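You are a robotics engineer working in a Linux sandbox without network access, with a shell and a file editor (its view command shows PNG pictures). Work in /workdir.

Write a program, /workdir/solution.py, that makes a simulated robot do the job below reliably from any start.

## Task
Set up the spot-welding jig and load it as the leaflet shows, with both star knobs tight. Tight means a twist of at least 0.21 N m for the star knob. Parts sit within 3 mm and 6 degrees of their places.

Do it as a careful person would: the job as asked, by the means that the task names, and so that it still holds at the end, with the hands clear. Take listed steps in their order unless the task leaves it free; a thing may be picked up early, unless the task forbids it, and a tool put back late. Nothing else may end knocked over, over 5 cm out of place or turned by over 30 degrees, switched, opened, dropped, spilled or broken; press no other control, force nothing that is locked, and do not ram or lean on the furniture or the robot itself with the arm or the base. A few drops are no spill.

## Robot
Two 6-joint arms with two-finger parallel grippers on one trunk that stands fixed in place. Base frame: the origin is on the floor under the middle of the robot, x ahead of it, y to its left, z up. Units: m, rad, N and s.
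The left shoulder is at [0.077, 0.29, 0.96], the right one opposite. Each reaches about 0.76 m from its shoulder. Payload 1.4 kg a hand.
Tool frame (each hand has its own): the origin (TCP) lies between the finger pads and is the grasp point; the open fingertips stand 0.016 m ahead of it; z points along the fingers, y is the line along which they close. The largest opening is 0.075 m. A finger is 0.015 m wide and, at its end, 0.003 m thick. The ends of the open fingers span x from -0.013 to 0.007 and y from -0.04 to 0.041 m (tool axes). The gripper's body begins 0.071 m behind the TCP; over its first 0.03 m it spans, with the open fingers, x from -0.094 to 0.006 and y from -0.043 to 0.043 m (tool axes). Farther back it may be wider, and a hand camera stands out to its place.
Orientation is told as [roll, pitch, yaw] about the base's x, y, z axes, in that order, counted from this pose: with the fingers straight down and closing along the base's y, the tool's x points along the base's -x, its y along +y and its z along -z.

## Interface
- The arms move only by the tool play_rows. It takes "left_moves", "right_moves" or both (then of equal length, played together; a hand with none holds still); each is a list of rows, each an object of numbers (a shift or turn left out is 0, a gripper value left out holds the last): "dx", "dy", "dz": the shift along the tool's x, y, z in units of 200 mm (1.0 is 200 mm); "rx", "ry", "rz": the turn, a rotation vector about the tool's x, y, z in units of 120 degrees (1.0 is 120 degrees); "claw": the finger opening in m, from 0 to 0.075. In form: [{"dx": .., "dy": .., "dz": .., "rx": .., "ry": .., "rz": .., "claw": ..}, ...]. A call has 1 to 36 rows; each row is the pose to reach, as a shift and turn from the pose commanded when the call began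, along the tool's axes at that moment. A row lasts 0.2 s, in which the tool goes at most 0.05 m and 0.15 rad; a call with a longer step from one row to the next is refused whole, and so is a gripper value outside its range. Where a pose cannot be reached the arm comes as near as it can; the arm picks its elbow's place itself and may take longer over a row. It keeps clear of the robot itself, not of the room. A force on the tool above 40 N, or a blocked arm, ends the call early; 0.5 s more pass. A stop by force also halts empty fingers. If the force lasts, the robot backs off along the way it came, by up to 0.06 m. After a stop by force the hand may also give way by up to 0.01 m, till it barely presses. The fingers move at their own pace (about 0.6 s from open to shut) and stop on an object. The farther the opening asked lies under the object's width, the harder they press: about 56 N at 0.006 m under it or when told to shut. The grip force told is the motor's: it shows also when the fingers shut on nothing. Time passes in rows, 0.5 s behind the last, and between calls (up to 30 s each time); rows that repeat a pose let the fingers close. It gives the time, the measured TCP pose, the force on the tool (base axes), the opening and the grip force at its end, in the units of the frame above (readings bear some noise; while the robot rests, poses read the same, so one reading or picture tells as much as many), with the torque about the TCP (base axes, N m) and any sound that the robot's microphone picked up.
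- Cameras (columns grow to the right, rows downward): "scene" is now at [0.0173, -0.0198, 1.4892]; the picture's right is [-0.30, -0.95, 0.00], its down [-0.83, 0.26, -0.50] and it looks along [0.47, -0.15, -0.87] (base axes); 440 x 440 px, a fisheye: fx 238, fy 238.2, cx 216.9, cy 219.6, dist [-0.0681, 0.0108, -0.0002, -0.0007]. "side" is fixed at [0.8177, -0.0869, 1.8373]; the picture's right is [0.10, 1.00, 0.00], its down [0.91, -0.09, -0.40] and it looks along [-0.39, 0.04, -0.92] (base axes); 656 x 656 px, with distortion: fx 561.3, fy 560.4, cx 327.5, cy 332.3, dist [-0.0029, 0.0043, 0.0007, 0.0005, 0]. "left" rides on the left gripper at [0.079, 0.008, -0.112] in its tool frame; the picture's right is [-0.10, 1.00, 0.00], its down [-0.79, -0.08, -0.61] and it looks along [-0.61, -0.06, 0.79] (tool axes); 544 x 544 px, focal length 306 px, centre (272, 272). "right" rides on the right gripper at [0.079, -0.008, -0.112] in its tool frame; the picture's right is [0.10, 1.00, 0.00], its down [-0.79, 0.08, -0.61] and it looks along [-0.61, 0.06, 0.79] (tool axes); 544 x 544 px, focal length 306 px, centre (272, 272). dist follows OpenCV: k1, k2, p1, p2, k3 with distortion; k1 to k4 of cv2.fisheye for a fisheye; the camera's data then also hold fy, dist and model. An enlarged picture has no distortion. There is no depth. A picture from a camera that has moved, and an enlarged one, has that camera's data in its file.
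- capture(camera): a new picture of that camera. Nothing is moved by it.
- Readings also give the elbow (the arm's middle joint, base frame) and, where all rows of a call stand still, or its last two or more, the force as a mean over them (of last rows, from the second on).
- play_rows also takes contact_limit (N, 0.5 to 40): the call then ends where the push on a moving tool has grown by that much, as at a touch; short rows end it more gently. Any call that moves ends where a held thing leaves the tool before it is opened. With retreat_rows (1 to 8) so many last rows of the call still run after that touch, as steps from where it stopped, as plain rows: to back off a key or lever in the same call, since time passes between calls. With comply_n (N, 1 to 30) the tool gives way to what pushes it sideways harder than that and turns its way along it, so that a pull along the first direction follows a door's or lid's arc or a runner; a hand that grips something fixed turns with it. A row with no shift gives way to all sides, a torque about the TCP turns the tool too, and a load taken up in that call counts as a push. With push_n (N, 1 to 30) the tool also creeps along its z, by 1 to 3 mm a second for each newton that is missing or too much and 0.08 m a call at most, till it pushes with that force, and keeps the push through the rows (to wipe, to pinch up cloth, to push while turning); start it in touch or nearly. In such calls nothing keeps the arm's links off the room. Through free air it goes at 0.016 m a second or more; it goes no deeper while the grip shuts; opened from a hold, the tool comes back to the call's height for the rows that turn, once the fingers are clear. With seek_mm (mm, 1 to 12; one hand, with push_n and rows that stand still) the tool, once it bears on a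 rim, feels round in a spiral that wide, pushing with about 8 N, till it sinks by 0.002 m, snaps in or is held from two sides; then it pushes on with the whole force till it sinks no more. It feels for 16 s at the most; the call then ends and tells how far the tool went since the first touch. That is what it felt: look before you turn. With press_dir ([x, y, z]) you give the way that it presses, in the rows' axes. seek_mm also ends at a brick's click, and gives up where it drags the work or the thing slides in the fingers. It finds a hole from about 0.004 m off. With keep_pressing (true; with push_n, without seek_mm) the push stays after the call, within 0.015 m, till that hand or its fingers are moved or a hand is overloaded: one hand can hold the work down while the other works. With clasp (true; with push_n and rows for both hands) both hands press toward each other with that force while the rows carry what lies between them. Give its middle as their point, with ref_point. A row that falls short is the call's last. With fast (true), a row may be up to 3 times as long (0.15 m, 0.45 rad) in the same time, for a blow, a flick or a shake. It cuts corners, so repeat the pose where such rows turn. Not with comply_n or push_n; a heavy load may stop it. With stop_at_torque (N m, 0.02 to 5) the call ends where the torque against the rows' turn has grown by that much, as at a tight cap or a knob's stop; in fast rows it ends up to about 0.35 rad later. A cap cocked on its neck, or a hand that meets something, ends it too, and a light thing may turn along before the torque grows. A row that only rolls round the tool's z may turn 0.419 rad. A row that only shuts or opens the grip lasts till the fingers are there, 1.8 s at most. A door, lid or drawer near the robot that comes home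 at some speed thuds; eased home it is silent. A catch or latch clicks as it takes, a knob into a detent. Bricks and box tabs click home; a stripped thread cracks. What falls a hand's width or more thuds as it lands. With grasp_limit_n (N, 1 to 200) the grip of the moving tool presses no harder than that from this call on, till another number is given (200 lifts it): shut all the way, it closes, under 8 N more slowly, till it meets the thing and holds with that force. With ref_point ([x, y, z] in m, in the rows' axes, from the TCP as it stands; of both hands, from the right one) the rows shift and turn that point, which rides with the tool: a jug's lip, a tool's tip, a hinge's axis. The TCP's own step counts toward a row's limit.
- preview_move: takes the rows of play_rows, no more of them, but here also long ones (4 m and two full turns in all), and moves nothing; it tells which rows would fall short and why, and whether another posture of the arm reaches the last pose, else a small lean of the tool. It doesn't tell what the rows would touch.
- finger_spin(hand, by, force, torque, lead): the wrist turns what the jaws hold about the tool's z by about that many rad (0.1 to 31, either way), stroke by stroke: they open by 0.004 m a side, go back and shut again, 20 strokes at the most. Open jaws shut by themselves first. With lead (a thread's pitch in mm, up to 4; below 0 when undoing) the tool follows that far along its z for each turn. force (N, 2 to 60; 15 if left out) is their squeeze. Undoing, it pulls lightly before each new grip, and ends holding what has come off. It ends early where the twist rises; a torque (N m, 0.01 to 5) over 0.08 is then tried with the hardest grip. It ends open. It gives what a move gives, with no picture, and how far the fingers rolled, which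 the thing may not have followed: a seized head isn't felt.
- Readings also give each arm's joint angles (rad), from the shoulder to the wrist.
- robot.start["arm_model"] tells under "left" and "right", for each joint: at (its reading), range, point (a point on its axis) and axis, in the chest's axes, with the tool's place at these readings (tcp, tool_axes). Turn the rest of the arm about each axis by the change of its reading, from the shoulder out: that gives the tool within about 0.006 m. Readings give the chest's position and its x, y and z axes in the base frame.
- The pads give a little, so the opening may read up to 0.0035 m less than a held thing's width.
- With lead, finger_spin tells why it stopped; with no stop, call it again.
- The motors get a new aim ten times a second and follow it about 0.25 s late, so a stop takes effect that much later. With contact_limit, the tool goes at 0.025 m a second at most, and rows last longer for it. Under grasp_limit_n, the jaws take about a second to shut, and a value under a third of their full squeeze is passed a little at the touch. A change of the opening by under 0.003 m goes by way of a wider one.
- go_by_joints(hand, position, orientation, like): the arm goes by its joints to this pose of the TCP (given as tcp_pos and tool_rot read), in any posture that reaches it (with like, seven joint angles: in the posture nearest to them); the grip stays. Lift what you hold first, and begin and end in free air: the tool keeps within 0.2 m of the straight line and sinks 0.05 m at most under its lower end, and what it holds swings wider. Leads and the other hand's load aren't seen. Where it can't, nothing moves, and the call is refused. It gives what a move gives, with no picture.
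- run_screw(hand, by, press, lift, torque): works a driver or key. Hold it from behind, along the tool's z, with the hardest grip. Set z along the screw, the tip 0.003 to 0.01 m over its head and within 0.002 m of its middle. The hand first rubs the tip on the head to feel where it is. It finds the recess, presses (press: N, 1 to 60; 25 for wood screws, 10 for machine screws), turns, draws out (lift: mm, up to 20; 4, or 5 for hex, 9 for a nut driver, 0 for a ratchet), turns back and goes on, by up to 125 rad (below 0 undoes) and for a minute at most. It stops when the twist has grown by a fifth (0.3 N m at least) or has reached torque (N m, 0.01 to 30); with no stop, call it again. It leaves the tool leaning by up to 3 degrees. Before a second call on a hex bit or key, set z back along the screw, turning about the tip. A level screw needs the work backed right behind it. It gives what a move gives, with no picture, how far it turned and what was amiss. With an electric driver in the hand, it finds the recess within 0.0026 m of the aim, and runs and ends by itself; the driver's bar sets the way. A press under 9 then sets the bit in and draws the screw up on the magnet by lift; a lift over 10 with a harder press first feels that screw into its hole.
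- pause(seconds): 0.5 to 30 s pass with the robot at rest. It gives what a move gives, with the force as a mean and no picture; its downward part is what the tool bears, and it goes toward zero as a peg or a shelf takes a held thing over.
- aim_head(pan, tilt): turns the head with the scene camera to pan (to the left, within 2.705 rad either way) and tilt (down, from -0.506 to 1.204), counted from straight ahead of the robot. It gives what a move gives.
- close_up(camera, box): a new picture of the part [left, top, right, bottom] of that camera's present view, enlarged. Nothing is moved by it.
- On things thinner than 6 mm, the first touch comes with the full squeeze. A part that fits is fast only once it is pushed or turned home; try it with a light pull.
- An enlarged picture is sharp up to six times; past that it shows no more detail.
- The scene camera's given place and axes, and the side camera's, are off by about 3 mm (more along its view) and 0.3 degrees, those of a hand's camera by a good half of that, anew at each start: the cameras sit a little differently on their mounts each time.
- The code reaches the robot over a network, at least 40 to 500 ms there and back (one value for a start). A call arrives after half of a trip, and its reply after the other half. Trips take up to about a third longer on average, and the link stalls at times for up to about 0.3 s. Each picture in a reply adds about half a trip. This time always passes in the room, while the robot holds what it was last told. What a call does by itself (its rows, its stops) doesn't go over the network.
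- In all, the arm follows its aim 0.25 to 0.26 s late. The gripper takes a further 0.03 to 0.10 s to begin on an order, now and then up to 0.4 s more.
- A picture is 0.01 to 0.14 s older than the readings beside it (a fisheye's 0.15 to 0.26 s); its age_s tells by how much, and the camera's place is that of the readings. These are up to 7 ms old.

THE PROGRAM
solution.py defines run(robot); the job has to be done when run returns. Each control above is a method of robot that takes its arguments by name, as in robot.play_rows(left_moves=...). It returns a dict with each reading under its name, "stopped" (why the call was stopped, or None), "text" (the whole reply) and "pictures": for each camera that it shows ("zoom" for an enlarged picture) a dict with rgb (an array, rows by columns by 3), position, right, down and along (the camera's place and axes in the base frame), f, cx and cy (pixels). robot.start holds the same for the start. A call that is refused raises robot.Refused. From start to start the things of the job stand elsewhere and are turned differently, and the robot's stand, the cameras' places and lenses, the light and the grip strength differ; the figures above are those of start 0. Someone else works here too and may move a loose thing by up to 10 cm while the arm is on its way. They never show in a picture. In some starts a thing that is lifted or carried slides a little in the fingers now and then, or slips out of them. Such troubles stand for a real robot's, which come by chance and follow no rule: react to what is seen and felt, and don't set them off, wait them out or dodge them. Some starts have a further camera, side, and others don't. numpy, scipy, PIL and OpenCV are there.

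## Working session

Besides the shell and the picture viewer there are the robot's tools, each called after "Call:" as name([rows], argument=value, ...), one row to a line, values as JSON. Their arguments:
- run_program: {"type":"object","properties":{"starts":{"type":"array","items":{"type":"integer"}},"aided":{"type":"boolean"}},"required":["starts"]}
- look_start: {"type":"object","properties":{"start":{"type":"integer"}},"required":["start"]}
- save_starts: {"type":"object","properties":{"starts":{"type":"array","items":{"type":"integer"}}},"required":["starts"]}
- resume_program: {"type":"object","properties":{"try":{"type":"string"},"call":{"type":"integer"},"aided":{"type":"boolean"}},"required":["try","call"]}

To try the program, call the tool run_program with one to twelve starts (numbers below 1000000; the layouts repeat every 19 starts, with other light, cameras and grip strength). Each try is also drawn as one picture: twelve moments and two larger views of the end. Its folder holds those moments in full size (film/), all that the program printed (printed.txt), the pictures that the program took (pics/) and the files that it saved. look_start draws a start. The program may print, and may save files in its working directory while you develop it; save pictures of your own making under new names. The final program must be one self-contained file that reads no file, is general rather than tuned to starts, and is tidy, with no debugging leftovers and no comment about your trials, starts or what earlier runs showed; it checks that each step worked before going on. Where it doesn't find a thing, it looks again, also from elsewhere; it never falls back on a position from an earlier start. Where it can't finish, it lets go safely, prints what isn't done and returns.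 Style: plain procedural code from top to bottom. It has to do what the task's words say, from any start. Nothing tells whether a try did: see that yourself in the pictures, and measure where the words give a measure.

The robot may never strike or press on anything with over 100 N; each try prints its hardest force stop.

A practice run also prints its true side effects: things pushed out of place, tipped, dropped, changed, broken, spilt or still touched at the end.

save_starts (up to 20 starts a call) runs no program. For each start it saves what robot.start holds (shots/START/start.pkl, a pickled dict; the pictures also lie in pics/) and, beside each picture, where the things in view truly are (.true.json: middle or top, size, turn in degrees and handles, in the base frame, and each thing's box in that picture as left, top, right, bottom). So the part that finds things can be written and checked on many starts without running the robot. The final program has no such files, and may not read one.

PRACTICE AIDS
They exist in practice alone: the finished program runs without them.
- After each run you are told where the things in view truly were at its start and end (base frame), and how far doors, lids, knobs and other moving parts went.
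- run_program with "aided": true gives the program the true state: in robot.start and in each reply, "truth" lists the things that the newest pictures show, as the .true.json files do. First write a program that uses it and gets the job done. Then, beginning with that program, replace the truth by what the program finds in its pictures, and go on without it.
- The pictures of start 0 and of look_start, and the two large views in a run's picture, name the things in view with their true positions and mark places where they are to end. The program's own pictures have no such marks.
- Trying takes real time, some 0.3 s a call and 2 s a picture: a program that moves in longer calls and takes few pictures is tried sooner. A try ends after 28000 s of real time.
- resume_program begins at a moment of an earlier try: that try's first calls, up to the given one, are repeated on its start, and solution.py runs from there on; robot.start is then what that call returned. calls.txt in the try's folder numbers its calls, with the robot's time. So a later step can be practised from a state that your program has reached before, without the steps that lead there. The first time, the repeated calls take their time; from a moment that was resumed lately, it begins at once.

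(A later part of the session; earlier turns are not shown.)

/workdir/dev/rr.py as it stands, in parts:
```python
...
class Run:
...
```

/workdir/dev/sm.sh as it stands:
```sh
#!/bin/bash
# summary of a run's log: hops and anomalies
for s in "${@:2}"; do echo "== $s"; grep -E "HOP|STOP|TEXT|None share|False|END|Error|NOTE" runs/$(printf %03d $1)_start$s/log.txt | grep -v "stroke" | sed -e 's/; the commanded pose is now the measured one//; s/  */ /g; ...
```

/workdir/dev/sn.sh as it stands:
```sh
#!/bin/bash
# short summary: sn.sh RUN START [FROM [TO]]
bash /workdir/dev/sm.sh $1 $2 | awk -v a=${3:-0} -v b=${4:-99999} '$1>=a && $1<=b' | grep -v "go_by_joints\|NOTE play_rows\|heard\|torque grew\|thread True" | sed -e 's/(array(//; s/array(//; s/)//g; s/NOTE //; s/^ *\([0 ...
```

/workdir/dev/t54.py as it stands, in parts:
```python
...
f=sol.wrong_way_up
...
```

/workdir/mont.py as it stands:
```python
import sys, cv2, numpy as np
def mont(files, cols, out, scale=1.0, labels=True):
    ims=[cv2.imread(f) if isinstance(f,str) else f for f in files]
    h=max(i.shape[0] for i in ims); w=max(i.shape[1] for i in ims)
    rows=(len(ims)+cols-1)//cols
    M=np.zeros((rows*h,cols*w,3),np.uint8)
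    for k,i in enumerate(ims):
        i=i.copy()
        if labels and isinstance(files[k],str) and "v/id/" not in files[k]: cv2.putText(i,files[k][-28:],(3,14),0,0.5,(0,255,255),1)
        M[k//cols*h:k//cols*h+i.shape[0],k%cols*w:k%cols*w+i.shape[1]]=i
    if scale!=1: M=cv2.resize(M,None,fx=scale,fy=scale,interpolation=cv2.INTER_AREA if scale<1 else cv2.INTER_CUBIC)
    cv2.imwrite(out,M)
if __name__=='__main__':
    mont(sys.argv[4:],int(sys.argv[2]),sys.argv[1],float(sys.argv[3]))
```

Call:
run_program(starts=[78,79,80,81,82,83,84,85,86,87,88,89], aided=true)

```text
start 78: the simulator could not run this start; take another

start 79: the simulator could not run this start; take another

start 80: the program ran to its end; ended at 2680 s after 1061 calls; force stops 0; side effects: none; picture: runs/027_start80/film.png
truly, at the start (base frame, m): locating post middle [0.299, 0.335, 0.768], turned 75.0 degrees; locating post middle [0.606, 0.052, 0.768], turned -24.0 degrees; locating post middle [0.314, 0.236, 0.768], turned 143.0 degrees; locating post middle [0.605, 0.144, 0.768], turned -179.0 degrees; rest post middle [0.432, 0.25, 0.752], turned -5.0 degrees; rest post middle [0.435, 0.415, 0.761], turned -166.0 degrees; backing post middle [0.28, 0.538, 0.761], turned -93.0 degrees; backing post middle [0.589, 0.458, 0.761], turned 180.0 degrees; ribbed panel middle [0.362, -0.333, 0.75], turned -97.0 degrees; steel channel middle [0.569, -0.218, 0.751], turned 51.0 degrees; clamp strap middle [0.312, 0.137, 0.746], turned -32.0 degrees; steel channel middle [0.522, -0.368, 0.751], turned 35.0 degrees; clamp strap middle [0.322, -0.15, 0.746], turned 57.0 degrees; star knob middle [0.49, 0.442, 0.749], turned -136.0 degrees; star knob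 middle [0.418, 0.512, 0.749], turned -18.0 degrees; blue post holder middle [0.44, 0.325, 0.749], turned -90.0 degrees
truly, at the end (base frame, m): locating post middle [0.41, 0.1, 0.772], turned -32.0 degrees; locating post middle [0.51, 0.1, 0.772], turned -57.0 degrees; locating post middle [0.51, 0.0, 0.772], turned -95.0 degrees; locating post middle [0.41, 0.0, 0.772], turned -168.0 degrees; rest post middle [0.465, -0.048, 0.779], turned -145.0 degrees; rest post middle [0.46, 0.15, 0.765], turned -30.0 degrees; backing post middle [0.46, 0.0, 0.765], turned 1.0 degrees; backing post middle [0.46, 0.1, 0.765], turned -34.0 degrees; ribbed panel middle [0.433, -0.42, 0.75], turned -60.0 degrees; steel channel middle [0.569, -0.218, 0.751], turned 51.0 degrees; clamp strap middle [0.312, 0.137, 0.746], turned -32.0 degrees; steel channel middle [0.522, -0.368, 0.751], turned 35.0 degrees; clamp strap middle [0.322, -0.15, 0.746], turned 57.0 degrees; star knob middle [0.49, 0.442, 0.749], turned -136.0 degrees; star knob middle [0.418, 0.512, 0.749], turned -18.0 degrees
Not done: black, panel, channel, strap, knob

start 81: the program ran to its end; ended at 3227 s after 1401 calls; force stops 1, the hardest at 50 N; side effects: none; picture: runs/027_start81/film.png
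truly, at the start (base frame, m): locating post middle [0.319, 0.23, 0.768], turned 103.0 degrees; locating post middle [0.559, 0.191, 0.768], turned 116.0 degrees; locating post middle [0.563, 0.063, 0.768], turned -156.0 degrees; locating post middle [0.629, 0.439, 0.768], turned 29.0 degrees; rest post middle [0.499, 0.506, 0.761], turned 160.0 degrees; rest post middle [0.349, 0.51, 0.761], turned -150.0 degrees; backing post middle [0.293, 0.375, 0.761], turned -89.0 degrees; backing post middle [0.473, 0.303, 0.753], turned 0.0 degrees; ribbed panel middle [0.387, -0.231, 0.75], turned 104.0 degrees; steel channel middle [0.581, -0.191, 0.751], turned -71.0 degrees; clamp strap middle [0.631, 0.155, 0.746], turned -77.0 degrees; steel channel middle [0.638, -0.325, 0.751], turned 151.0 degrees; clamp strap middle [0.329, 0.12, 0.746], turned -99.0 degrees; star knob middle [0.279, 0.314, 0.749], turned 12.0 degrees; star knob middle [0.439, 0.503, 0.749], turned 59.0 degrees; blue post holder middle [0.44, 0.375, 0.749], turned -90.0 degrees
truly, at the end (base frame, m): locating post middle [0.51, 0.15, 0.772], turned -146.0 degrees; locating post middle [0.41, 0.15, 0.772], turned 130.0 degrees; locating post middle [0.41, 0.05, 0.772], turned -147.0 degrees; locating post middle [0.51, 0.05, 0.772], turned 84.0 degrees; rest post middle [0.46, 0.0, 0.765], turned 132.0 degrees; rest post middle [0.46, 0.2, 0.765], turned 12.0 degrees; backing post middle [0.133, 0.11, 0.058], turned -62.0 degrees; backing post middle [0.46, 0.05, 0.765], turned -124.0 degrees; ribbed panel middle [0.393, -0.019, 0.787], turned -60.0 degrees; steel channel middle [0.303, 0.093, 0.771], turned 86.0 degrees; clamp strap middle [0.509, 0.178, 0.771], turned -172.0 degrees; steel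 channel middle [0.473, -0.291, 0.751], turned 121.0 degrees; clamp strap middle [0.329, 0.12, 0.746], turned -99.0 degrees; star knob middle [0.279, 0.314, 0.749], turned 12.0 degrees; star knob middle [0.439, 0.503, 0.749], turned 59.0 degrees
Not done: copper, channel, strap, knob

start 82: the simulator could not run this start; take another

start 83: the simulator could not run this start; take another

start 84: the simulator could not run this start; take another

start 85: the simulator could not run this start; take another

start 86: the program ran to its end; ended at 2867 s after 1162 calls; force stops 0; side effects: none; picture: runs/027_start86/film.png
truly, at the start (base frame, m): locating post middle [0.295, 0.226, 0.768], turned -17.0 degrees; locating post middle [0.279, 0.354, 0.768], turned 164.0 degrees; locating post middle [0.294, 0.302, 0.768], turned 76.0 degrees; locating post middle [0.596, 0.264, 0.753], turned 82.0 degrees; rest post middle [0.602, 0.552, 0.761], turned 60.0 degrees; rest post middle [0.58, 0.361, 0.761], turned -61.0 degrees; backing post middle [0.594, 0.422, 0.761], turned 107.0 degrees; backing post middle [0.421, 0.59, 0.761], turned -13.0 degrees; ribbed panel middle [0.347, -0.158, 0.75], turned -80.0 degrees; steel channel middle [0.528, -0.049, 0.751], turned 135.0 degrees; clamp strap middle [0.284, 0.444, 0.746], turned 104.0 degrees; steel channel middle [0.597, -0.196, 0.751], turned 43.0 degrees; clamp strap middle [0.322, 0.09, 0.746], turned -97.0 degrees; star knob middle [0.487, 0.659, 0.749], turned 162.0 degrees; star knob middle [0.357, 0.601, 0.749], turned 59.0 degrees; blue post holder middle [0.44, 0.475, 0.749], turned -90.0 degrees
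truly, at the end (base frame, m): locating post middle [0.51, 0.15, 0.772], turned -174.0 degrees; locating post middle [0.41, 0.15, 0.772], turned -134.0 degrees; locating post middle [0.41, 0.25, 0.772], turned -12.0 degrees; locating post middle [0.51, 0.25, 0.772], turned 177.0 degrees; rest post middle [0.46, 0.3, 0.765], turned -89.0 degrees; rest post middle [0.46, 0.1, 0.765], turned 109.0 degrees; backing post middle [0.46, 0.15, 0.765], turned -155.0 degrees; backing post middle [0.46, 0.25, 0.765], turned 124.0 degrees; ribbed panel middle [0.46, 0.2, 0.796], turned 90.0 degrees; steel channel middle [0.46, 0.25, 0.798], turned -90.0 degrees; clamp strap middle [0.46, 0.067, 0.794], turned -90.0 degrees; steel channel middle [0.46, 0.15, 0.798], turned 90.0 degrees; clamp strap middle [0.461, 0.333, 0.794], turned 90.0 degrees; star knob middle [0.46, 0.336, 0.808], turned 83.0 degrees; star knob middle [0.46, 0.064, 0.808], turned -80.0 degrees; blue post holder middle [0.44, 0.475, 0.749], turned -90.0 degrees
The jig is set up and loaded, and both knobs are tight.

start 87: the program ran to its end; ended at 2168 s after 929 calls; force stops 0; side effects: none; picture: runs/027_start87/film.png
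truly, at the start (base frame, m): locating post middle [0.603, 0.173, 0.768], turned 74.0 degrees; locating post middle [0.579, 0.393, 0.768], turned -1.0 degrees; locating post middle [0.395, 0.46, 0.768], turned -51.0 degrees; locating post middle [0.573, 0.106, 0.768], turned 79.0 degrees; rest post middle [0.269, 0.277, 0.761], turned 48.0 degrees; rest post middle [0.328, 0.158, 0.752], turned -3.0 degrees; backing post middle [0.433, 0.347, 0.761], turned 39.0 degrees; backing post middle [0.304, 0.352, 0.761], turned -69.0 degrees; ribbed panel middle [0.362, -0.342, 0.75], turned -104.0 degrees; steel channel middle [0.695, -0.384, 0.751], turned 170.0 degrees; clamp strap middle [0.323, 0.085, 0.746], turned -93.0 degrees; steel channel middle [0.497, -0.288, 0.751], turned -173.0 degrees; clamp strap middle [0.306, -0.065, 0.746], turned -50.0 degrees; star knob middle [0.618, 0.325, 0.749], turned -157.0 degrees; star knob middle [0.488, 0.416, 0.749], turned 97.0 degrees; blue post holder middle [0.412, 0.253, 0.749], turned -93.0 degrees
truly, at the end (base frame, m): locating post middle [0.51, -0.05, 0.772], turned 44.0 degrees; locating post middle [0.41, -0.05, 0.772], turned -90.0 degrees; locating post middle [0.41, 0.05, 0.772], turned -96.0 degrees; locating post middle [0.51, 0.05, 0.772], turned 94.0 degrees; rest post middle [0.46, 0.1, 0.765], turned 171.0 degrees; rest post middle [0.46, -0.1, 0.765], turned 87.0 degrees; backing post middle [0.46, 0.05, 0.765], turned 24.0 degrees; backing post middle [0.46, -0.05, 0.765], turned 36.0 degrees; ribbed panel middle [0.461, 0.0, 0.796], turned -90.0 degrees; steel channel middle [0.46, 0.05, 0.798], turned -90.0 degrees; clamp strap middle [0.46, 0.133, 0.794], turned 90.0 degrees; steel channel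 middle [0.46, -0.05, 0.798], turned -90.0 degrees; clamp strap middle [0.46, -0.133, 0.794], turned -90.0 degrees; star knob middle [0.46, -0.136, 0.808], turned 102.0 degrees; star knob middle [0.46, 0.136, 0.808], turned 68.0 degrees
The jig is set up and loaded, and both knobs are tight.

start 88: the simulator could not run this start; take another

start 89: the simulator could not run this start; take another
```

```bash
cd /workdir
ls -d runs/027*; for d in runs/027*; do echo $d $(ls $d | tr '\n' ' '); done; free -m; df -h /workdir | tail -1; bash dev/sn.sh 27 80 | grep -v "^[0-9]* *RESULT True" | tail -70
```

```text
runs/027_start78
runs/027_start79
runs/027_start80
runs/027_start81
runs/027_start82
runs/027_start83
runs/027_start84
runs/027_start85
runs/027_start86
runs/027_start87
runs/027_start88
runs/027_start89
runs/027_start78 dbg log.txt pics printed.txt solution.py
runs/027_start79 dbg log.txt pics printed.txt solution.py
runs/027_start80 calls.pkl calls.txt dbg film film.png log.txt pics printed.txt solution.py
runs/027_start81 calls.pkl calls.txt dbg film film.png log.txt pics printed.txt solution.py
runs/027_start82 dbg log.txt pics printed.txt solution.py
runs/027_start83 dbg log.txt pics printed.txt solution.py
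runs/027_start84 dbg log.txt pics printed.txt solution.py
runs/027_start85 dbg log.txt pics printed.txt solution.py
runs/027_start86 calls.pkl calls.txt dbg film film.png log.txt pics printed.txt solution.py
runs/027_start87 calls.pkl calls.txt dbg film film.png log.txt pics printed.txt solution.py
runs/027_start88 dbg log.txt pics printed.txt solution.py
runs/027_start89 dbg log.txt pics printed.txt solution.py
               total        used        free      shared  buff/cache   available
Mem:            3984         399        3338          13         508        3585
Swap:              0           0           0
/dev/vda        252G  8.6G   73G  11% /
554 RESULT False 
566 identify panel [84. 209.] [.46,.02,.81],'up',[ .,-.05,1. ] .99 n 545
570 HOP panel L [.46 .02 .83] yaw0 p10 s-3 -> L [.46 .05 .81] yaw0 p10 seat 2.8 w 26
586 missed panel 0
600 missed panel 1
609 missed panel 2
610 set aside
616 RESULT False 
628 identify panel [842. 209.] [.46,.02,.81],'up',[ .,-.05,1. ] .99 n 530
632 HOP panel L [.43 .02 .83] yaw-1 p20 s-3 -> L [.43 .05 .81] yaw0 p20 seat 3.0 w 26
651 missed panel 0
661 missed panel 1
672 missed panel 2
673 set aside
679 RESULT False 
691 identify panel [84. 209.] [.46,.02,.81],'up',[.,.06,1. ] 1.00 n 544
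695 HOP panel R [.43 .02 .83] yaw-1 p20 s-3 -> R [.43 .05 .81] yaw0 p20 seat 3.6 w 26
715 STOP in row 2 (R hand: it sank and bears again,or is held from two sides
715 missed panel 0
724 STOP in row 2 (R hand: it sank and bears again,or is held from two sides
724 missed panel 1
733 missed panel 2
734 set aside
748 RESULT False 
759 identify panel [1211. 23.] [ .43,-.42,.75],'up',[ .01,-.01,1. ] .95 n 541
763 HOP panel R [ .45 -.41 .77] yaw30 p27 -> R [.48 .05 .81] yaw0 p27 seat 4.1 w 26
776 jig R None 1.00 n 6
782 missed panel 0
788 jig R None .89 n 18
792 jig R None .86 n 22
798 STOP in row 2 (R hand: it sank and bears again,or is held from two sides
798 missed panel 1
804 jig R None .96 n 27
808 jig R None .87 n 31
812 STOP in row 2 (R hand: it sank and bears again,or is held from two sides
812 missed panel 2
813 set aside
823 RESULT False 
832 identify panel [121. 231.] [ .43,-.42,.75],'up',[ .01,-.01,1. ] .97 n 568
836 audit black .89 n 127 [4.5 1.5 . ]
836 HOP panel R [ .43 -.42 .77] yaw30 p41 -> R [.45 .05 .81] yaw0 p40 seat 4.6 w 26
857 TEXT R hand out of reach,approached as far as the arm can: row 1 (row 1: the arm can't take that pose from this
860 look panel None .56 n 287 slack .56
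860 RESULT False 
873 identify panel [817. 209.] [.46,.05,.8 ],'up',[ .02,-.06,1. ] .99 n 512
877 HOP panel L [.48 .05 .82] yaw0 p35 s-3 -> L [.48 .05 .81] yaw0 p34 seat 4.3 w 26
890 jig L None .90 n 58
893 missed panel 0
907 missed panel 1
920 missed panel 2
921 set aside
927 RESULT False 
938 identify panel [813. 208.] [.46,.05,.81],'up',[.,.,1.] .95 n 508
942 HOP panel L [.43 .05 .83] yaw-1 p40 -> L [.43 .05 .81] yaw0 p40 seat 4.8 w 26
959 missed panel 0
971 missed panel 1
981 missed panel 2
982 set aside
988 RESULT False 
998 identify panel [816. 21.] [.46,.04,.81],'up',[-.01,-.,1. ] .95 n 554
1002 HOP panel R [.45 .04 .83] yaw-2 p44 -> R [.45 .05 .81] yaw0 p44 seat 5.1 w 26
1020 STOP in row 2 (R hand: it sank and bears again,or is held from two sides
1020 missed panel 0
1033 missed panel 1
1045 STOP in row 2 (R hand: it sank and bears again,or is held from two sides
1045 missed panel 2
1046 set aside
1056 RESULT False 
1061 STEP panel False
1061 END
```

```bash
cd /workdir; for s in 78 79 82 83 84 85 88 89 80 81 86 87; do echo "$s: $(tail -1 runs/027_start$s/log.txt | cut -c1-60) | $(grep -o 'real [0-9]*' runs/027_start$s/log.txt | tail -1) | $(stat -c %y runs/027_start$s/log.txt | cut -c12-19) | pics $(ls runs/027_start$s/pics | wc -l) $(du -sm runs/027_start$s | cut -f1)MB | drops $(grep -c DROP runs/027_start$s/log.txt) | $(grep STEP runs/027_start$s/log.txt | awk '{printf "%s%s ",substr($5,1,3),substr($6,1,1)}') $(cat runs/027_start$s/printed.txt | head -2)"; done; for s in 78 79 82; do ls -lt --time-style=full-iso runs/027_start$s/dbg | tail -1 | cut -c30-; done
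```

```text
78:  727  1611   jig left [-0.1  0.5  0.3 -0.1 -0.2 -0. ] share  | real 1672 | 11:19:19 | pics 472 86MB | drops 6 | golT copT blaT  
79:  772  1655  NOTE identify channel [1130.  241.] (array([ 0.4 | real 1690 | 11:27:01 | pics 546 100MB | drops 8 | golT copT blaT panT  
82:  726  1714  NOTE identify channel [925. 108.] (array([ 0.61, | real 1551 | 11:26:52 | pics 526 93MB | drops 10 | golT copT blaT panT  
83:  669  1613  NOTE identify strap [539. 250.] (array([0.41, 0. | real 1667 | 11:27:01 | pics 448 83MB | drops 7 | golT copT blaT panT chaT  
84:  735  1625  HOP channel right [ 0.42 -0.21  0.76] yaw29 p-1  | real 4178 | 11:27:08 | pics 528 97MB | drops 8 | golT copT blaT panT  
85:  624  1504   inhand [ 0.2 -0.2  0.1  0.2 -0.1  0. ] share 0. | real 1690 | 11:18:33 | pics 412 77MB | drops 5 | golT copT blaT panT  
88:  753  1618   jig left [-0.   1.1 -0.   0.   0.   0.1] share  | real 1773 | 11:23:49 | pics 520 94MB | drops 10 | golT copT blaT panT chaT strT  
89:  662  1525  HOP knob left [0.45 0.36 0.82] yaw94 p0 s1 -> le | real 4080 | 11:26:55 | pics 458 83MB | drops 8 | golT copT blaT panT chaT strT  
80: 1061  2679 END real 5224 | real 5224 | 11:44:35 | pics 640 118MB | drops 7 | golT copT blaT panF  Not done: black, panel, channel, strap, knob
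81: 1401  3223 END real 6007 | real 6007 | 11:58:59 | pics 1106 187MB | drops 9 | golT copF blaT panT chaF strF  Not done: copper, channel, strap, knob
86: 1162  2865 END real 5209 | real 5209 | 11:45:02 | pics 726 125MB | drops 10 | golT copT blaT panT chaT strT knoT  The jig is set up and loaded, and both knobs are tight.
87:  929  2168 END real 4587 | real 4587 | 11:34:34 | pics 548 100MB | drops 9 | golT copT blaT panT chaT strT knoT  The jig is set up and loaded, and both knobs are tight.
04 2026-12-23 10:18:39.547124058 +0000 0011_001_survey.jpg
15 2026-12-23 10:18:41.096720137 +0000 0011_001_survey.jpg
46 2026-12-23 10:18:01.190609348 +0000 0011_001_survey.jpg
```

```bash
cd /workdir; dmesg 2>/dev/null | grep -i "out of memory\|oom" | tail -3; bash dev/sn.sh 27 80 0 560 | tail -52; echo; grep -n "audit" runs/027_start80/log.txt | cut -c1-100
```

```text
52 HOP gold L [.31 .24 .78] yaw0 p0 -> L [.41 .1 .79] yaw-120 p0 seat .4 w 25
62 DROP gold [.35 .21 .83]
66 RESULT False 
75 identify gold [663. 338.] [.3,.21,.76],'up',[.15,.99,.02] .90 n 269
79 HOP gold L [.3 .34 .78] yaw0 p0 -> L [.41 .1 .79] yaw-120 p0 seat .4 w 25
105 HOP gold L [.6 .15 .78] yaw-60 p27 -> L [.4 . .79] yaw-45 p27 seat 2.5 w 25
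134 HOP gold L [.6 .05 .78] yaw0 p34 -> L [.5 .1 .79] yaw-30 p34 seat 2.9 w 25
164 HOP gold L [.3 .2 .77] yaw1 p-1 s6 -> L [.31 .22 .77] yaw60 p0 stage 1.4 w 25
173 DROP gold [.31 .22 .8 ]
186 identify gold [646. 333.] [.31,.22,.76],'up',[.,1.,.05] .90 n 293
190 HOP gold L [.31 .22 .77] yaw-123 p-27 -> L [.5 . .78] yaw0 p60 seat 6.4 w 25
205 missed gold 0
212 missed gold 1
234 STEP gold True
234 HOP copper L [.28 .54 .78] yaw120 p0 -> L [.46 .1 .79] yaw-120 p0 seat .4 w 25
243 DROP copper [.31 .5 .83]
247 RESULT False 
256 identify copper [383. 37.] [.27,.51,.76],'up',[.2,.98,. ] .97 n 260
260 HOP copper L [.58 .46 .78] yaw0 p27 -> L [.45 .1 .79] yaw-30 p27 seat 1.8 w 25
269 DROP copper [.58 .34 .82]
273 RESULT False 
282 identify copper [594. 147.] [.56,.34,.76],'up',[-.09,1.,-.02] .87 n 231
286 HOP copper L [.26 .51 .77] yaw174 p-37 s-3 -> L [.45 . .78] yaw0 p53 seat 6.5 w 25
314 HOP copper L [.56 .34 .77] yaw-8 p21 s5 -> L [.28 .28 .77] yaw-90 p20 stage 11.2 w 25
337 HOP copper L [.28 .28 .77] yaw90 p-37 -> L [.45 .1 .78] yaw0 p53 seat 6.3 w 25
357 missed copper 0
379 STEP copper True
379 HOP black L [.43 .42 .78] yaw-60 p0 -> L [.46 .15 .79] yaw-105 p0 seat .4 w 25
403 HOP black L [.43 .26 .77] yaw85 p0 -> L [.31 .04 .77] yaw-120 p0 stage 1.2 w 25
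409 STOP in row 9 (L hand: the held thing L the tool
422 identify black [634. 241.] [.43,.26,.76],'up',[-.17,.98,.02] .91 n 235
426 HOP black L [.43 .27 .77] yaw-90 p19 s-5 -> L [ .31 -.01 .77] yaw-60 p20 stage 11.0 w 25
436 DROP black [.36 .2 .81]
449 identify black [645. 295.] [.35,.23,.77],'up',[-.02,.04,1. ] .96 n 228
453 HOP black L [.35 .23 .78] yaw-83 p18 -> L [ .46 -.05 .79] yaw-45 p20 seat 2.8 w 25
456 look black None .50 n 134 slack .80
466 RESULT False 
475 identify black [645. 295.] [.35,.23,.77],'up',[ .01,-.,1. ] .97 n 260
479 HOP black L [.35 .23 .78] yaw51 p20 s-1 -> L [ .46 -.05 .79] yaw-45 p20 seat 2.9 w 25
510 STEP black True
510 HOP panel R [ .33 -.33 .77] yaw-7 p20 -> R [.43 .05 .81] yaw0 p20 seat 3.4 w 26
519 DROP panel [.44 .01 .87]
523 RESULT False 
535 identify panel [852. 202.] [.47,.01,.81],'up',[.01,.05,1. ] .96 n 579
539 HOP panel L [.47 .01 .83] yaw0 p20 s-3 -> L [.46 .05 .81] yaw0 p20 seat 2.8 w 26
550 DROP panel [.46 .02 .87]
554 RESULT False 

452: 836  2056  NOTE audit black share 0.89 n 127 [4.5 1.5 0. ]
```

```bash
cd /workdir; awk '$1>=479 && $1<=510' runs/027_start80/log.txt | cut -c1-170; cd dev; python3 - <<'E'
from rr import *
R=Run(27,80)
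for n in list(range(440,560)):
    t=[(x['centre'],x['yaw']) for x in R.by[n][3].get('truth',[]) if 'rest' in x['name'] and x['centre'][1]<.1 or 'rest' in x['name'] and x['centre'][0]<.4]
    if t and R.by[n][1] in('capture',) : print(n,t,end='; ')
E
cd ..; ls runs/027_start80/dbg | awk -F_ '$1>=480 && $1<=535' | tr '\n' ' '
```

```text
 479  1039 survey lack [] bla:0.71
 479  1039  HOP black left [0.35 0.23 0.78] yaw51 p20 s-1 -> left [ 0.46 -0.05  0.79] yaw-45 p20 s0 seat  cost 2.9 w 25 real 1070
 482  1052   look black [ -0.    0.3 -13.5   0.2  -0.    0. ] share 0.79 n 136 slack 0.76
 483  1055   settle [ 0.4  0.2 -1.   0.1 -0.   0.1] sag [ 0. -2.  0.  2. -1. -1.]
 485  1056   look black [ 0.4  0.7 -0.8  0.2 -0.1  0. ] share 0.85 n 133 slack 0.71
 487  1062   fingers 0 -> 23.9 52.2
 488  1065   rise True sag [0. 0. 0. 0. 0. 0.]
 490  1066   inhand [-0.7 -0.3  0.4  0.2 -0.7 -0.1] share 0.65 n 94
 492  1074   settle [-0.  -0.5 -0.1 -0.3 -0.1 -0. ] sag [-0.  2. -4.  5.  1. -0.]
 494  1075   inhand [-0.4 -0.3  0.4  0.3 -0.5 -0.1] share 0.73 n 94
 494  1075   jig left [ 0.9 -1.3  0.6  0.2  0.3  0. ] share 0.89 n 664
 498  1085     settle [-0.5  0.2 -0.   0.3  0.1  0.1] sag [ 1.  2.  1.  4. -1. -2.]
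 499  1088    home [ 1.   0.2 -0.6  0.1  0.1  0.2] F [-1.7, 1.9, 1.4]
 501  1091   fingers 38 -> 38.1 0.0
 504  1095   look black [ 3.4  0.4  0.7 -0.2 -0.1  0. ] share 0.86 n 120 slack 0.15
 504  1095  RESULT True 
 510  1106 survey lack [] 
 510  1106 NOTE STEP black True
 510  1106  HOP panel right [ 0.33 -0.33  0.77] yaw-7 p20 s0 -> right [0.43 0.05 0.81] yaw0 p20 s0 seat  cost 3.4 w 26 real 1144
448 [([0.356, 0.231, 0.761], -51.0)]; 456 [([0.356, 0.231, 0.761], -51.0)]; 459 [([0.356, 0.231, 0.761], -51.0)]; 462 [([0.356, 0.231, 0.761], -51.0)]; 474 [([0.356, 0.231, 0.761], -51.0)]; 482 [([0.356, 0.231, 0.761], -51.0)]; 485 [([0.356, 0.231, 0.761], -51.0)]; 490 [([0.354, 0.231, 0.804], -51.0)]; 494 [([0.459, -0.049, 0.806], -146.0)]; 504 [([0.461, -0.048, 0.779], -145.0)]; 513 [([0.461, -0.048, 0.779], -145.0)]; 518 [([0.461, -0.048, 0.779], -145.0)]; 533 [([0.461, -0.048, 0.779], -145.0)]; 543 [([0.461, -0.048, 0.779], -145.0)]; 549 [([0.461, -0.048, 0.779], -145.0)]; 0482_106_look.jpg 0485_107_look.jpg 0490_108_hand.jpg 0494_109_hand.jpg 0494_110_jig.jpg 0504_111_look.jpg 0510_112_survey.jpg 0513_113_look.jpg 0518_114_hand.jpg 0529_115_survey.jpg 0535_116_ident.jpg 
```

```bash
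cd /workdir; D=runs/027_start80/dbg; python3 - <<'E'
import cv2,numpy as np,glob
D='runs/027_start80/dbg/'
fs=sorted(f for f in glob.glob(D+'*.jpg') if int(f.split('/')[-1][:4]) in(449,475,482,490,494,504) and 'jig' not in f)
t=[cv2.imread(f)[100:700,250:850] for f in fs]; print(fs)
t=[cv2.resize((255*(x/255.)**.6).astype(np.uint8),(420,420)) for x in t]
cv2.imwrite('v/a.png',np.vstack([np.hstack(t[:3]),np.hstack(t[3:6])]))
E
```

```text
['runs/027_start80/dbg/0449_098_ident.jpg', 'runs/027_start80/dbg/0475_104_ident.jpg', 'runs/027_start80/dbg/0482_106_look.jpg', 'runs/027_start80/dbg/0490_108_hand.jpg', 'runs/027_start80/dbg/0494_109_hand.jpg', 'runs/027_start80/dbg/0504_111_look.jpg']
```

View /workdir/v/a.png

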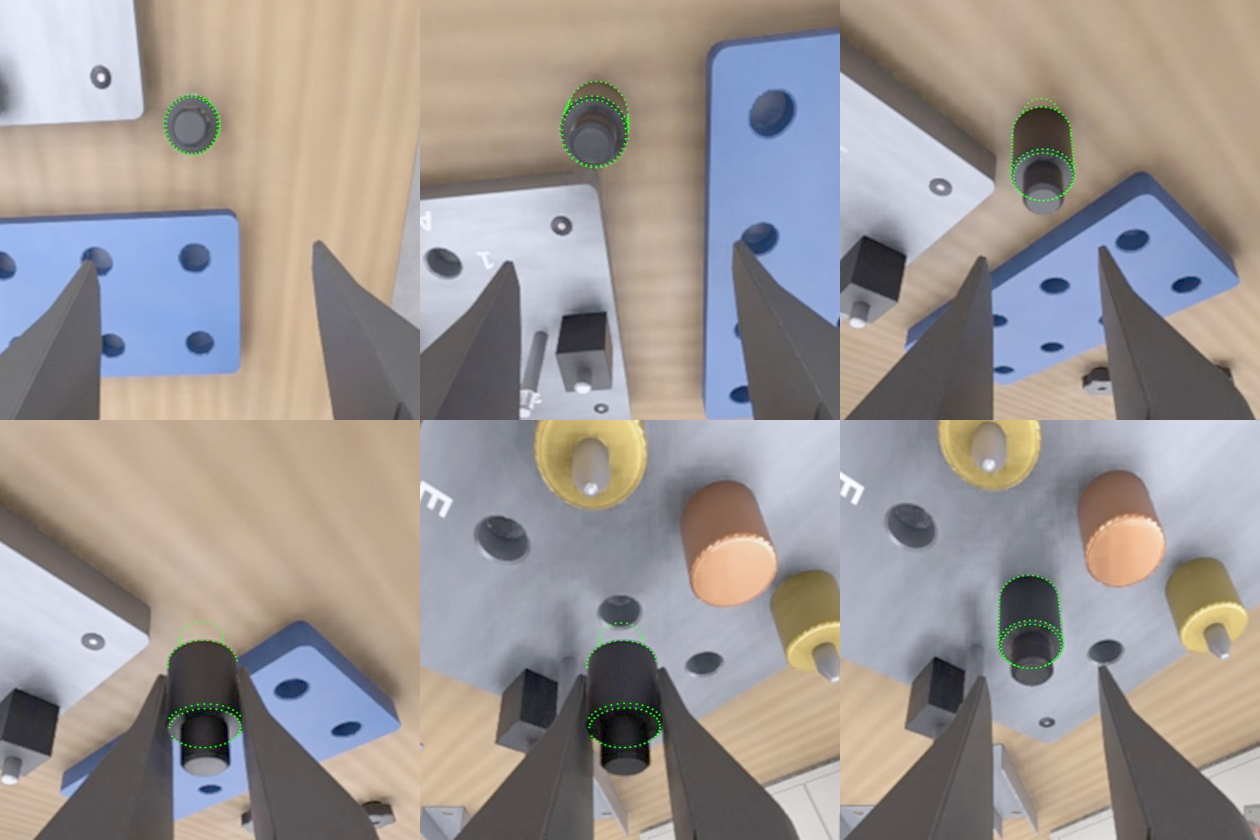

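```bash
cd /workdir
for s in 78 79 82 83 84 85 88 89 86 87; do echo -n "$s: "; grep -E "HOP|DROP|identify|RESULT|idle|clearing|flipped|set aside|audit|STEP|left the tool|Traceback" runs/027_start$s/log.txt | awk '{ if ($3=="HOP") { o=($4=="tighten")?"T":substr($4,1,2) (($0~/ stage /)?"~":($0~/ tip /)?"^":"") (($0~/odd/)?"o":"") } else if ($4=="DROP") o="D"; else if ($0~/left the tool/) o="SLIP"; else if ($4=="identify") o=($0~/None/)?"i?":"i"; else if ($3=="RESULT") o=($4=="False")?"-":"+"; else if ($4=="STEP") o="|" $1 "|"; else o="[" $4 "]"; printf "%s%s", (($3=="HOP")?" ":""), o } END {print ""}'; done
```

```text
78:  goD-i go+ goD- go+ go+ go+|203| co+ coD-i co~o+i co+|306| blD-i bl~+ bl+ bl+|413| pa[set]-i pa[set]-i pa-i paD-i paD-i pa[set]-i pa
79:  go+ go+ goD-i goD-i go~+ go+ go~o+ go+|272| co+ co-i co~SLIP+i co~D+i co-i co-i co~+ co+|490| blD- bl+ blD-i bl~+ bl+|609| paD-i paD-i pa+|695| chD-i ch^o+i ch^o+i
82:  go+ go+ goD-i go+ go~D+i go-i go~+ go+|277| coD-i coD- co+ co+|381| blD-i blD-i bl~o+ bl+ bl~o+ bl+|544| paD-i paD-i pa+|628| chD-i chD-ii[clearing][idle]ii[clearing][idle]i
83:  go+ go+ go+ go+|160| coD-i co-i co+ co~D+i co~o+ co+|341| blD-i bl~+ bl+ bl~+ bl+|467| pa+|496| chD-i ch+ ch~D+i ch+|616| stD-i stD-i
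84:  go+ go+ go+ go+|162| coD-i co+ co~D+i co~+ co-i co+|320| blD-i blD-i bl+ bl~o+i bl+|464| paD-i paD-i pa+|548| chD-i chD-i ch+ ch^o+i ch^o+i ch^o+i ch~
85:  go+ go+ go+ goD-i go~+ go+|213| coD-i co+ co+|292| blD-i bl~+i bl~+ bl+ bl+|427| pa+|455| chD-i chD-i ch+ ch[set]-i ch~
88:  goD- go+ go+ go+ goD-i go~+ go~+ go+|246| coD-i co-i co~D+i co+ co+|387|i bl+ bl~oD+i bl+|474| pa~D+i pa~D+i pa+|562| chD- ch+ chD- ch+|661| st+ stD-i st+|739| kn
89:  go+ go+ go+ go+|158| coD-i coD- co+ co+|257| blD-i bl^o+i bl+ bl+|367| pa~+ pa+|419| chD-i chD-i ch+ ch+|541| stD- st+ st+|610| knD-i knD-i kn
86:  goD-i go+ go+ go~D+ go~+ go[set]-i go~+ go+ go~+ go+|308| co+ coD-i co~o+ co+|409| blD-i blD-i bl~+ bl+ bl+|542| paD- pa+|592| chD-i chD-i ch+ ch+|704| st+ st+|758| knD- kn+ T knD-[flipped]i[clearing][idle][flipped]i kn^o+[flipped]i kn^o+i kn~o+i kn^o+i kn+ T|1162|
87:  go+ go+ go+ go+|169| coD-i coD-i co~+ co+ co+|303| blD-i bl~+i bl~+ bl+ blD- bl+|460| paD- pa+|506| ch+ ch+|565|i stD- st+ stD-i st+|677| knD-i knD- kn+ T kn+ T|929|
```

```bash
cd /workdir; bash dev/sn.sh 27 81 | grep -v "missed" | awk '$1>=200' | head -60
```

```text
224 identify gold [713. 358.] [.29,.15,.75],'up',[-.03,1.,-.01] .84 n 267
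228 HOP gold L [.29 .14 .75] yaw-90 p-37 s-2 -> L [.51 .06 .77] yaw-15 p53 seat 7.3 w 25
260 HOP gold L [.35 .2 .76] yaw-61 p-2 s3 -> L [.28 .15 .76] yaw-90 p0 stage 1.1 w 25
283 HOP gold L [.28 .14 .75] yaw-89 p-34 -> L [.51 .15 .77] yaw15 p56 seat 6.4 w 25
311 STEP gold True
311 HOP copper L [.3 .38 .77] yaw45 p0 -> L [.46 .16 .78] yaw-105 p0 seat .4 w 25
320 DROP copper [.39 .28 .82]
324 RESULT False 
333 identify copper [557. 278.] None .64 n 42
341 identify copper [492. 277.] None .78 n 41
349 identify copper [508. 25.] None .66 n 58
359 identify copper [52. 21.] None 1.00 n 32
363 HOP copper L [.47 .32 .76] yaw90 p0 -> L [.28 .15 .76] yaw-90 p0 stage 1.1 w 25
387 HOP copper L [.29 .14 .75] yaw-88 p-37 -> L [.46 .06 .77] yaw0 p53 seat 6.3 w 25
417 clearing None
417 idle copper
425 identify copper [805. 218.] None .73 n 49
433 identify copper [564. 258.] None .71 n 122
441 identify copper [492. 276.] None .76 n 82
449 identify copper [52. 21.] None .77 n 30
453 clearing None
453 idle copper
461 identify copper [805. 218.] [.47,.05,.76],'up',[-.36,.62,.7 ] .97 n 109
465 HOP copper L [.46 .06 .78] yaw-34 p24 s-9 -> L [.28 .06 .78] yaw30 p-20 stage odd 16.2 w 25
469 look copper None .39 n 118 slack .57
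472 look copper None .52 n 89 slack .57
475 look copper None .48 n 109 slack .57
478 look copper None .45 n 109 slack .57
492 identify copper [805. 218.] [.47,.06,.76],'up',[-.01,.74,.68] .92 n 112
496 HOP copper L [.46 .05 .78] yaw54 p20 -> L [.28 .06 .78] yaw30 p-20 stage odd 16.4 w 25
500 look copper None .56 n 106 slack .27
503 look copper None .55 n 96 slack .29
506 look copper None .56 n 104 slack .29
509 look copper None .59 n 88 slack .28
525 identify copper [805. 218.] None .74 n 156
529 HOP copper R [.46 .05 .77] yaw49 p30 -> R [.31 .02 .77] yaw135 p-10 stage odd 16.6 w 25
533 look copper None .43 n 120 slack .36
536 look copper None .40 n 124 slack .37
539 look copper None .43 n 108 slack .38
542 look copper None .46 n 127 slack .37
552 STEP copper False
552 HOP black L [.35 .52 .77] yaw-30 p0 -> L [.46 .21 .78] yaw-105 p0 seat .4 w 25
558 STOP in row 9 (L hand: the held thing L the tool
561 RESULT False 
571 identify black [393. 297.] [.35,.51,.76],'up',[-.01,.01,1. ] .98 n 265
575 HOP black L [.35 .51 .77] yaw90 p1 -> L [.46 .21 .78] yaw-105 p0 seat .4 w 25
602 HOP black L [.5 .51 .77] yaw-75 p0 -> L [.46 .01 .78] yaw60 p0 seat 1.2 w 25
612 DROP black [.51 .43 .81]
616 RESULT False 
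625 identify black [469. 19.] [.51,.49,.75],'up',[.24,.97,.02] 1.00 n 243
629 HOP black L [.51 .49 .76] yaw89 p1 s-1 -> L [.28 .15 .76] yaw-90 p0 stage 1.6 w 25
638 STOP in row 12 (L hand: the held thing L the tool
651 identify black [529. 226.] [.44,.39,.76],'up',[-.21,.98,.06] .94 n 216
655 HOP black L [.45 .39 .77] yaw82 p3 s3 -> L [.28 .15 .76] yaw-90 p0 stage 1.1 w 25
679 HOP black L [.28 .14 .75] yaw-89 p-37 -> L [.46 .01 .77] yaw-15 p53 seat 6.3 w 25
707 STEP black True
707 HOP panel R [ .36 -.23 .76] yaw14 p27 -> R [.43 .11 .8 ] yaw0 p27 seat 4.6 w 26
718 DROP panel [.45 .06 .86]
722 RESULT False 
734 identify panel [81. 203.] [.49,.09,.77],'up',[ .02,-.28,.96] .71 n 116
```

```bash
cd /workdir; bash dev/sn.sh 27 78 306 480 | cut -c1-100; echo 79; bash dev/sn.sh 27 79 695; echo 82; bash dev/sn.sh 27 82 628; echo 84; bash dev/sn.sh 27 84 620; echo 85; bash dev/sn.sh 27 85 540
```

```text
306 STEP copper True
306 HOP black L [.3 .2 .78] yaw-45 p0 -> L [.45 .3 .79] yaw-90 p0 seat .4 w 25
315 DROP black [.45 .29 .87]
319 RESULT False 
329 identify black [597. 184.] [.5,.31,.78],'up',[.08,1.,.04] .93 n 224
333 HOP black L [.51 .31 .79] yaw64 p2 s4 -> L [.29 .39 .77] yaw120 p0 stage 1.5 w 25
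355 HOP black L [.61 .38 .78] yaw-30 p44 -> L [.45 .31 .78] yaw-90 p44 seat 4.1 w 25
384 HOP black L [.3 .4 .77] yaw120 p-37 -> L [.45 .1 .78] yaw-15 p53 seat 6.3 w 25
413 STEP black True
413 HOP panel L [ .37 -.13 .77] yaw-13 p20 -> L [.45 .2 .81] yaw0 p20 seat 3.0 w 26
430 missed panel 0
444 missed panel 1
457 missed panel 2
458 set aside
468 RESULT False 
480 identify panel [936. 261.] [ .4,-.1,.75],'up',[.01,.01,1. ] .95 n 554
79
695 STEP panel True
695 HOP channel R [ .47 -.28 .76] yaw88 p10 -> R [ .46 -.05 .81] yaw0 p10 seat 2.3 w 35
705 DROP channel [ .46 -.06 .85]
709 RESULT False 
719 identify channel [917. 204.] [ .46,-.09,.8 ],'up',[.32,.94,.12] .89 n 233
723 HOP channel R [ .46 -.09 .81] yaw3 p-1 s-7 -> R [ .32 -.29 .78] yaw60 p-20 s-40 tip odd 33.4 w 22
741 identify channel [917. 204.] [ .46,-.08,.8 ],'up',[.47,.88,.1 ] .75 n 151
745 HOP channel R [ .45 -.09 .81] yaw1 p28 s-6 -> R [ .41 -.31 .77] yaw60 p0 s-60 tip odd 31.8 w 22
772 identify channel [113. 241.] [ .43,-.33,.76],'up',[.,1.,.02] .99 n 323
82
628 STEP panel True
628 HOP channel R [ .55 -.25 .75] yaw-51 p40 -> R [.51 .09 .8 ] yaw0 p40 seat 4.9 w 1
637 DROP channel [ .56 -.2 .81]
641 RESULT False 
651 identify channel [994. 155.] [ .57,-.19,.74],'up',[-.01,.02,1. ] .93 n 388
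655 HOP channel R [ .55 -.17 .75] yaw-44 p40 s1 -> R [.48 .1 .8 ] yaw0 p40 seat 5.7 w 35
664 DROP channel [ .54 -.08 .83]
668 RESULT False 
680 identify channel [912. 147.] [ .57,-.08,.78],'up',[.49,.85,.2 ] .93 n 360
688 identify channel [913. 157.] [ .57,-.1,.76],'up',[.13,.95,.28] .82 n 277
692 clearing None
692 idle channel
702 identify channel [90. 147.] [ .59,-.09,.75],'up',[-.04,-.12,-.99] .88 n 236
712 identify channel [895. 177.] [ .57,-.09,.75],'up',[-.01,.55,.83] .94 n 271
716 clearing None
716 idle channel
726 identify channel [925. 108.] [ .61,-.11,.76],'up',[.17,.97,.17] .87 n 336
84
635 HOP channel R [ .51 -.1 .78] yaw21 p20 -> R [ .51 -.17 .77] yaw-30 p20 s60 tip odd 3.6 w 22
669 identify channel [965. 171.] [ .53,-.15,.76],'up',[.03,.99,.11] .96 n 274
673 HOP channel R [ .52 -.14 .77] yaw-28 p18 s6 -> R [ .51 -.17 .77] yaw-30 p20 s60 tip odd 3.6 w 22
701 identify channel [964. 17.] [ .53,-.14,.76],'up',[-.01,1.,.01] .95 n 202
705 HOP channel R [ .52 -.14 .77] yaw-29 p20 -> R [ .39 -.16 .77] yaw30 p20 s-60 tip odd 3.7 w 22
731 identify channel [1024. 251.] [ .42,-.21,.75],'up',[-.01,.01,1. ] 1.00 n 309
735 HOP channel R [ .42 -.21 .76] yaw29 p-1 s1 -> R [ .31 -.09 .76] yaw90 p0 stage 6.2 w 35
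85
543 HOP channel R [ .54 -.05 .78] yaw30 p32 s7 -> R [.43 .14 .81] yaw0 p44 seat 5.7 w 35
561 missed channel 0
574 missed channel 1
583 missed channel 2
584 set aside
595 RESULT False 
606 identify channel [1001. 158.] [ .56,-.2,.75],'up',[-.01,-.02,1. ] .99 n 362
610 HOP channel R [ .56 -.19 .76] yaw0 p20 s-1 -> R [ .31 -.06 .76] yaw120 p20 stage 6.9 w 35
```

```bash
cd /workdir; awk '$1>=333 && $1<=413' runs/027_start78/log.txt | grep "look\|inhand" | cut -c1-100; python3 - <<'E'
import cv2,numpy as np,glob
def get(s,n,tag):
    f=glob.glob('runs/027_start%d/dbg/%04d_*_%s.jpg'%(s,n,tag))[0]; x=cv2.imread(f)[0:760,160:920]
    x=cv2.resize((255*(x/255.)**.7).astype(np.uint8),(390,390),interpolation=cv2.INTER_AREA); cv2.putText(x,'%d %d'%(s,n),(2,14),0,.5,(0,255,255),1); return x
last=lambda s,n,tag:max(int(f.split('/')[-1][:4]) for f in glob.glob('runs/027_start%d/dbg/*_%s.jpg'%(s,tag)) if int(f.split('/')[-1][:4])<=n)
t=[get(78,329,'ident'),get(78,last(78,384,'look'),'look'),get(78,last(78,413,'look'),'look'),get(78,last(78,430,'look'),'look'),get(82,680,'ident'),get(82,688,'ident'),get(82,702,'ident'),get(82,712,'ident')]
cv2.imwrite('v/a.png',np.vstack([np.hstack(t[:4]),np.hstack(t[4:])]))
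E
```

```text
 336   696   look black [ 1.5  0.4 -1.7 -0.8  0.6 -0.4] share 0.97 n 109 slack 0.22
 341   705   inhand [-1.4 -0.4  1.2  0.  -0.9 -0. ] share 0.90 n 82
 345   713   inhand [-0.5  0.   0.7  0.  -0.3  0.1] share 0.91 n 82
 358   737   look black [ 2.4 -3.8 -0.9 -0.  -0.  -0. ] share 0.83 n 133 slack 0.40
 361   740   look black [-0.1  3.2 -0.  -0.  -0.1 -0. ] share 0.83 n 132 slack 0.40
 366   749   inhand [-0.6 -0.5 -0.1  0.2 -0.5 -0.1] share 0.79 n 101
 370   757   inhand [ 0.   0.1 -0.2 -0.  -0.2  0. ] share 0.76 n 102
 379   772   look black [ 1.3 -0.7 -0.6  0.  -0.2  0. ] share 0.85 n 111 slack 0.62
 387   788   look black [ 0.3 -0.2 -0.8  0.   0.   0.6] share 1.00 n 131 slack 0.77
 394   801   inhand [-1.4 -0.5 -0.1  0.1 -0.2 -0.1] share 0.90 n 86
 398   812   inhand [ 0.3  0.  -0.3  0.   0.7 -0. ] share 0.94 n 86
 407   827   look black [ 2.1 -0.5 -0.4  0.1 -0.1 -0. ] share 0.84 n 108 slack 0.64
```

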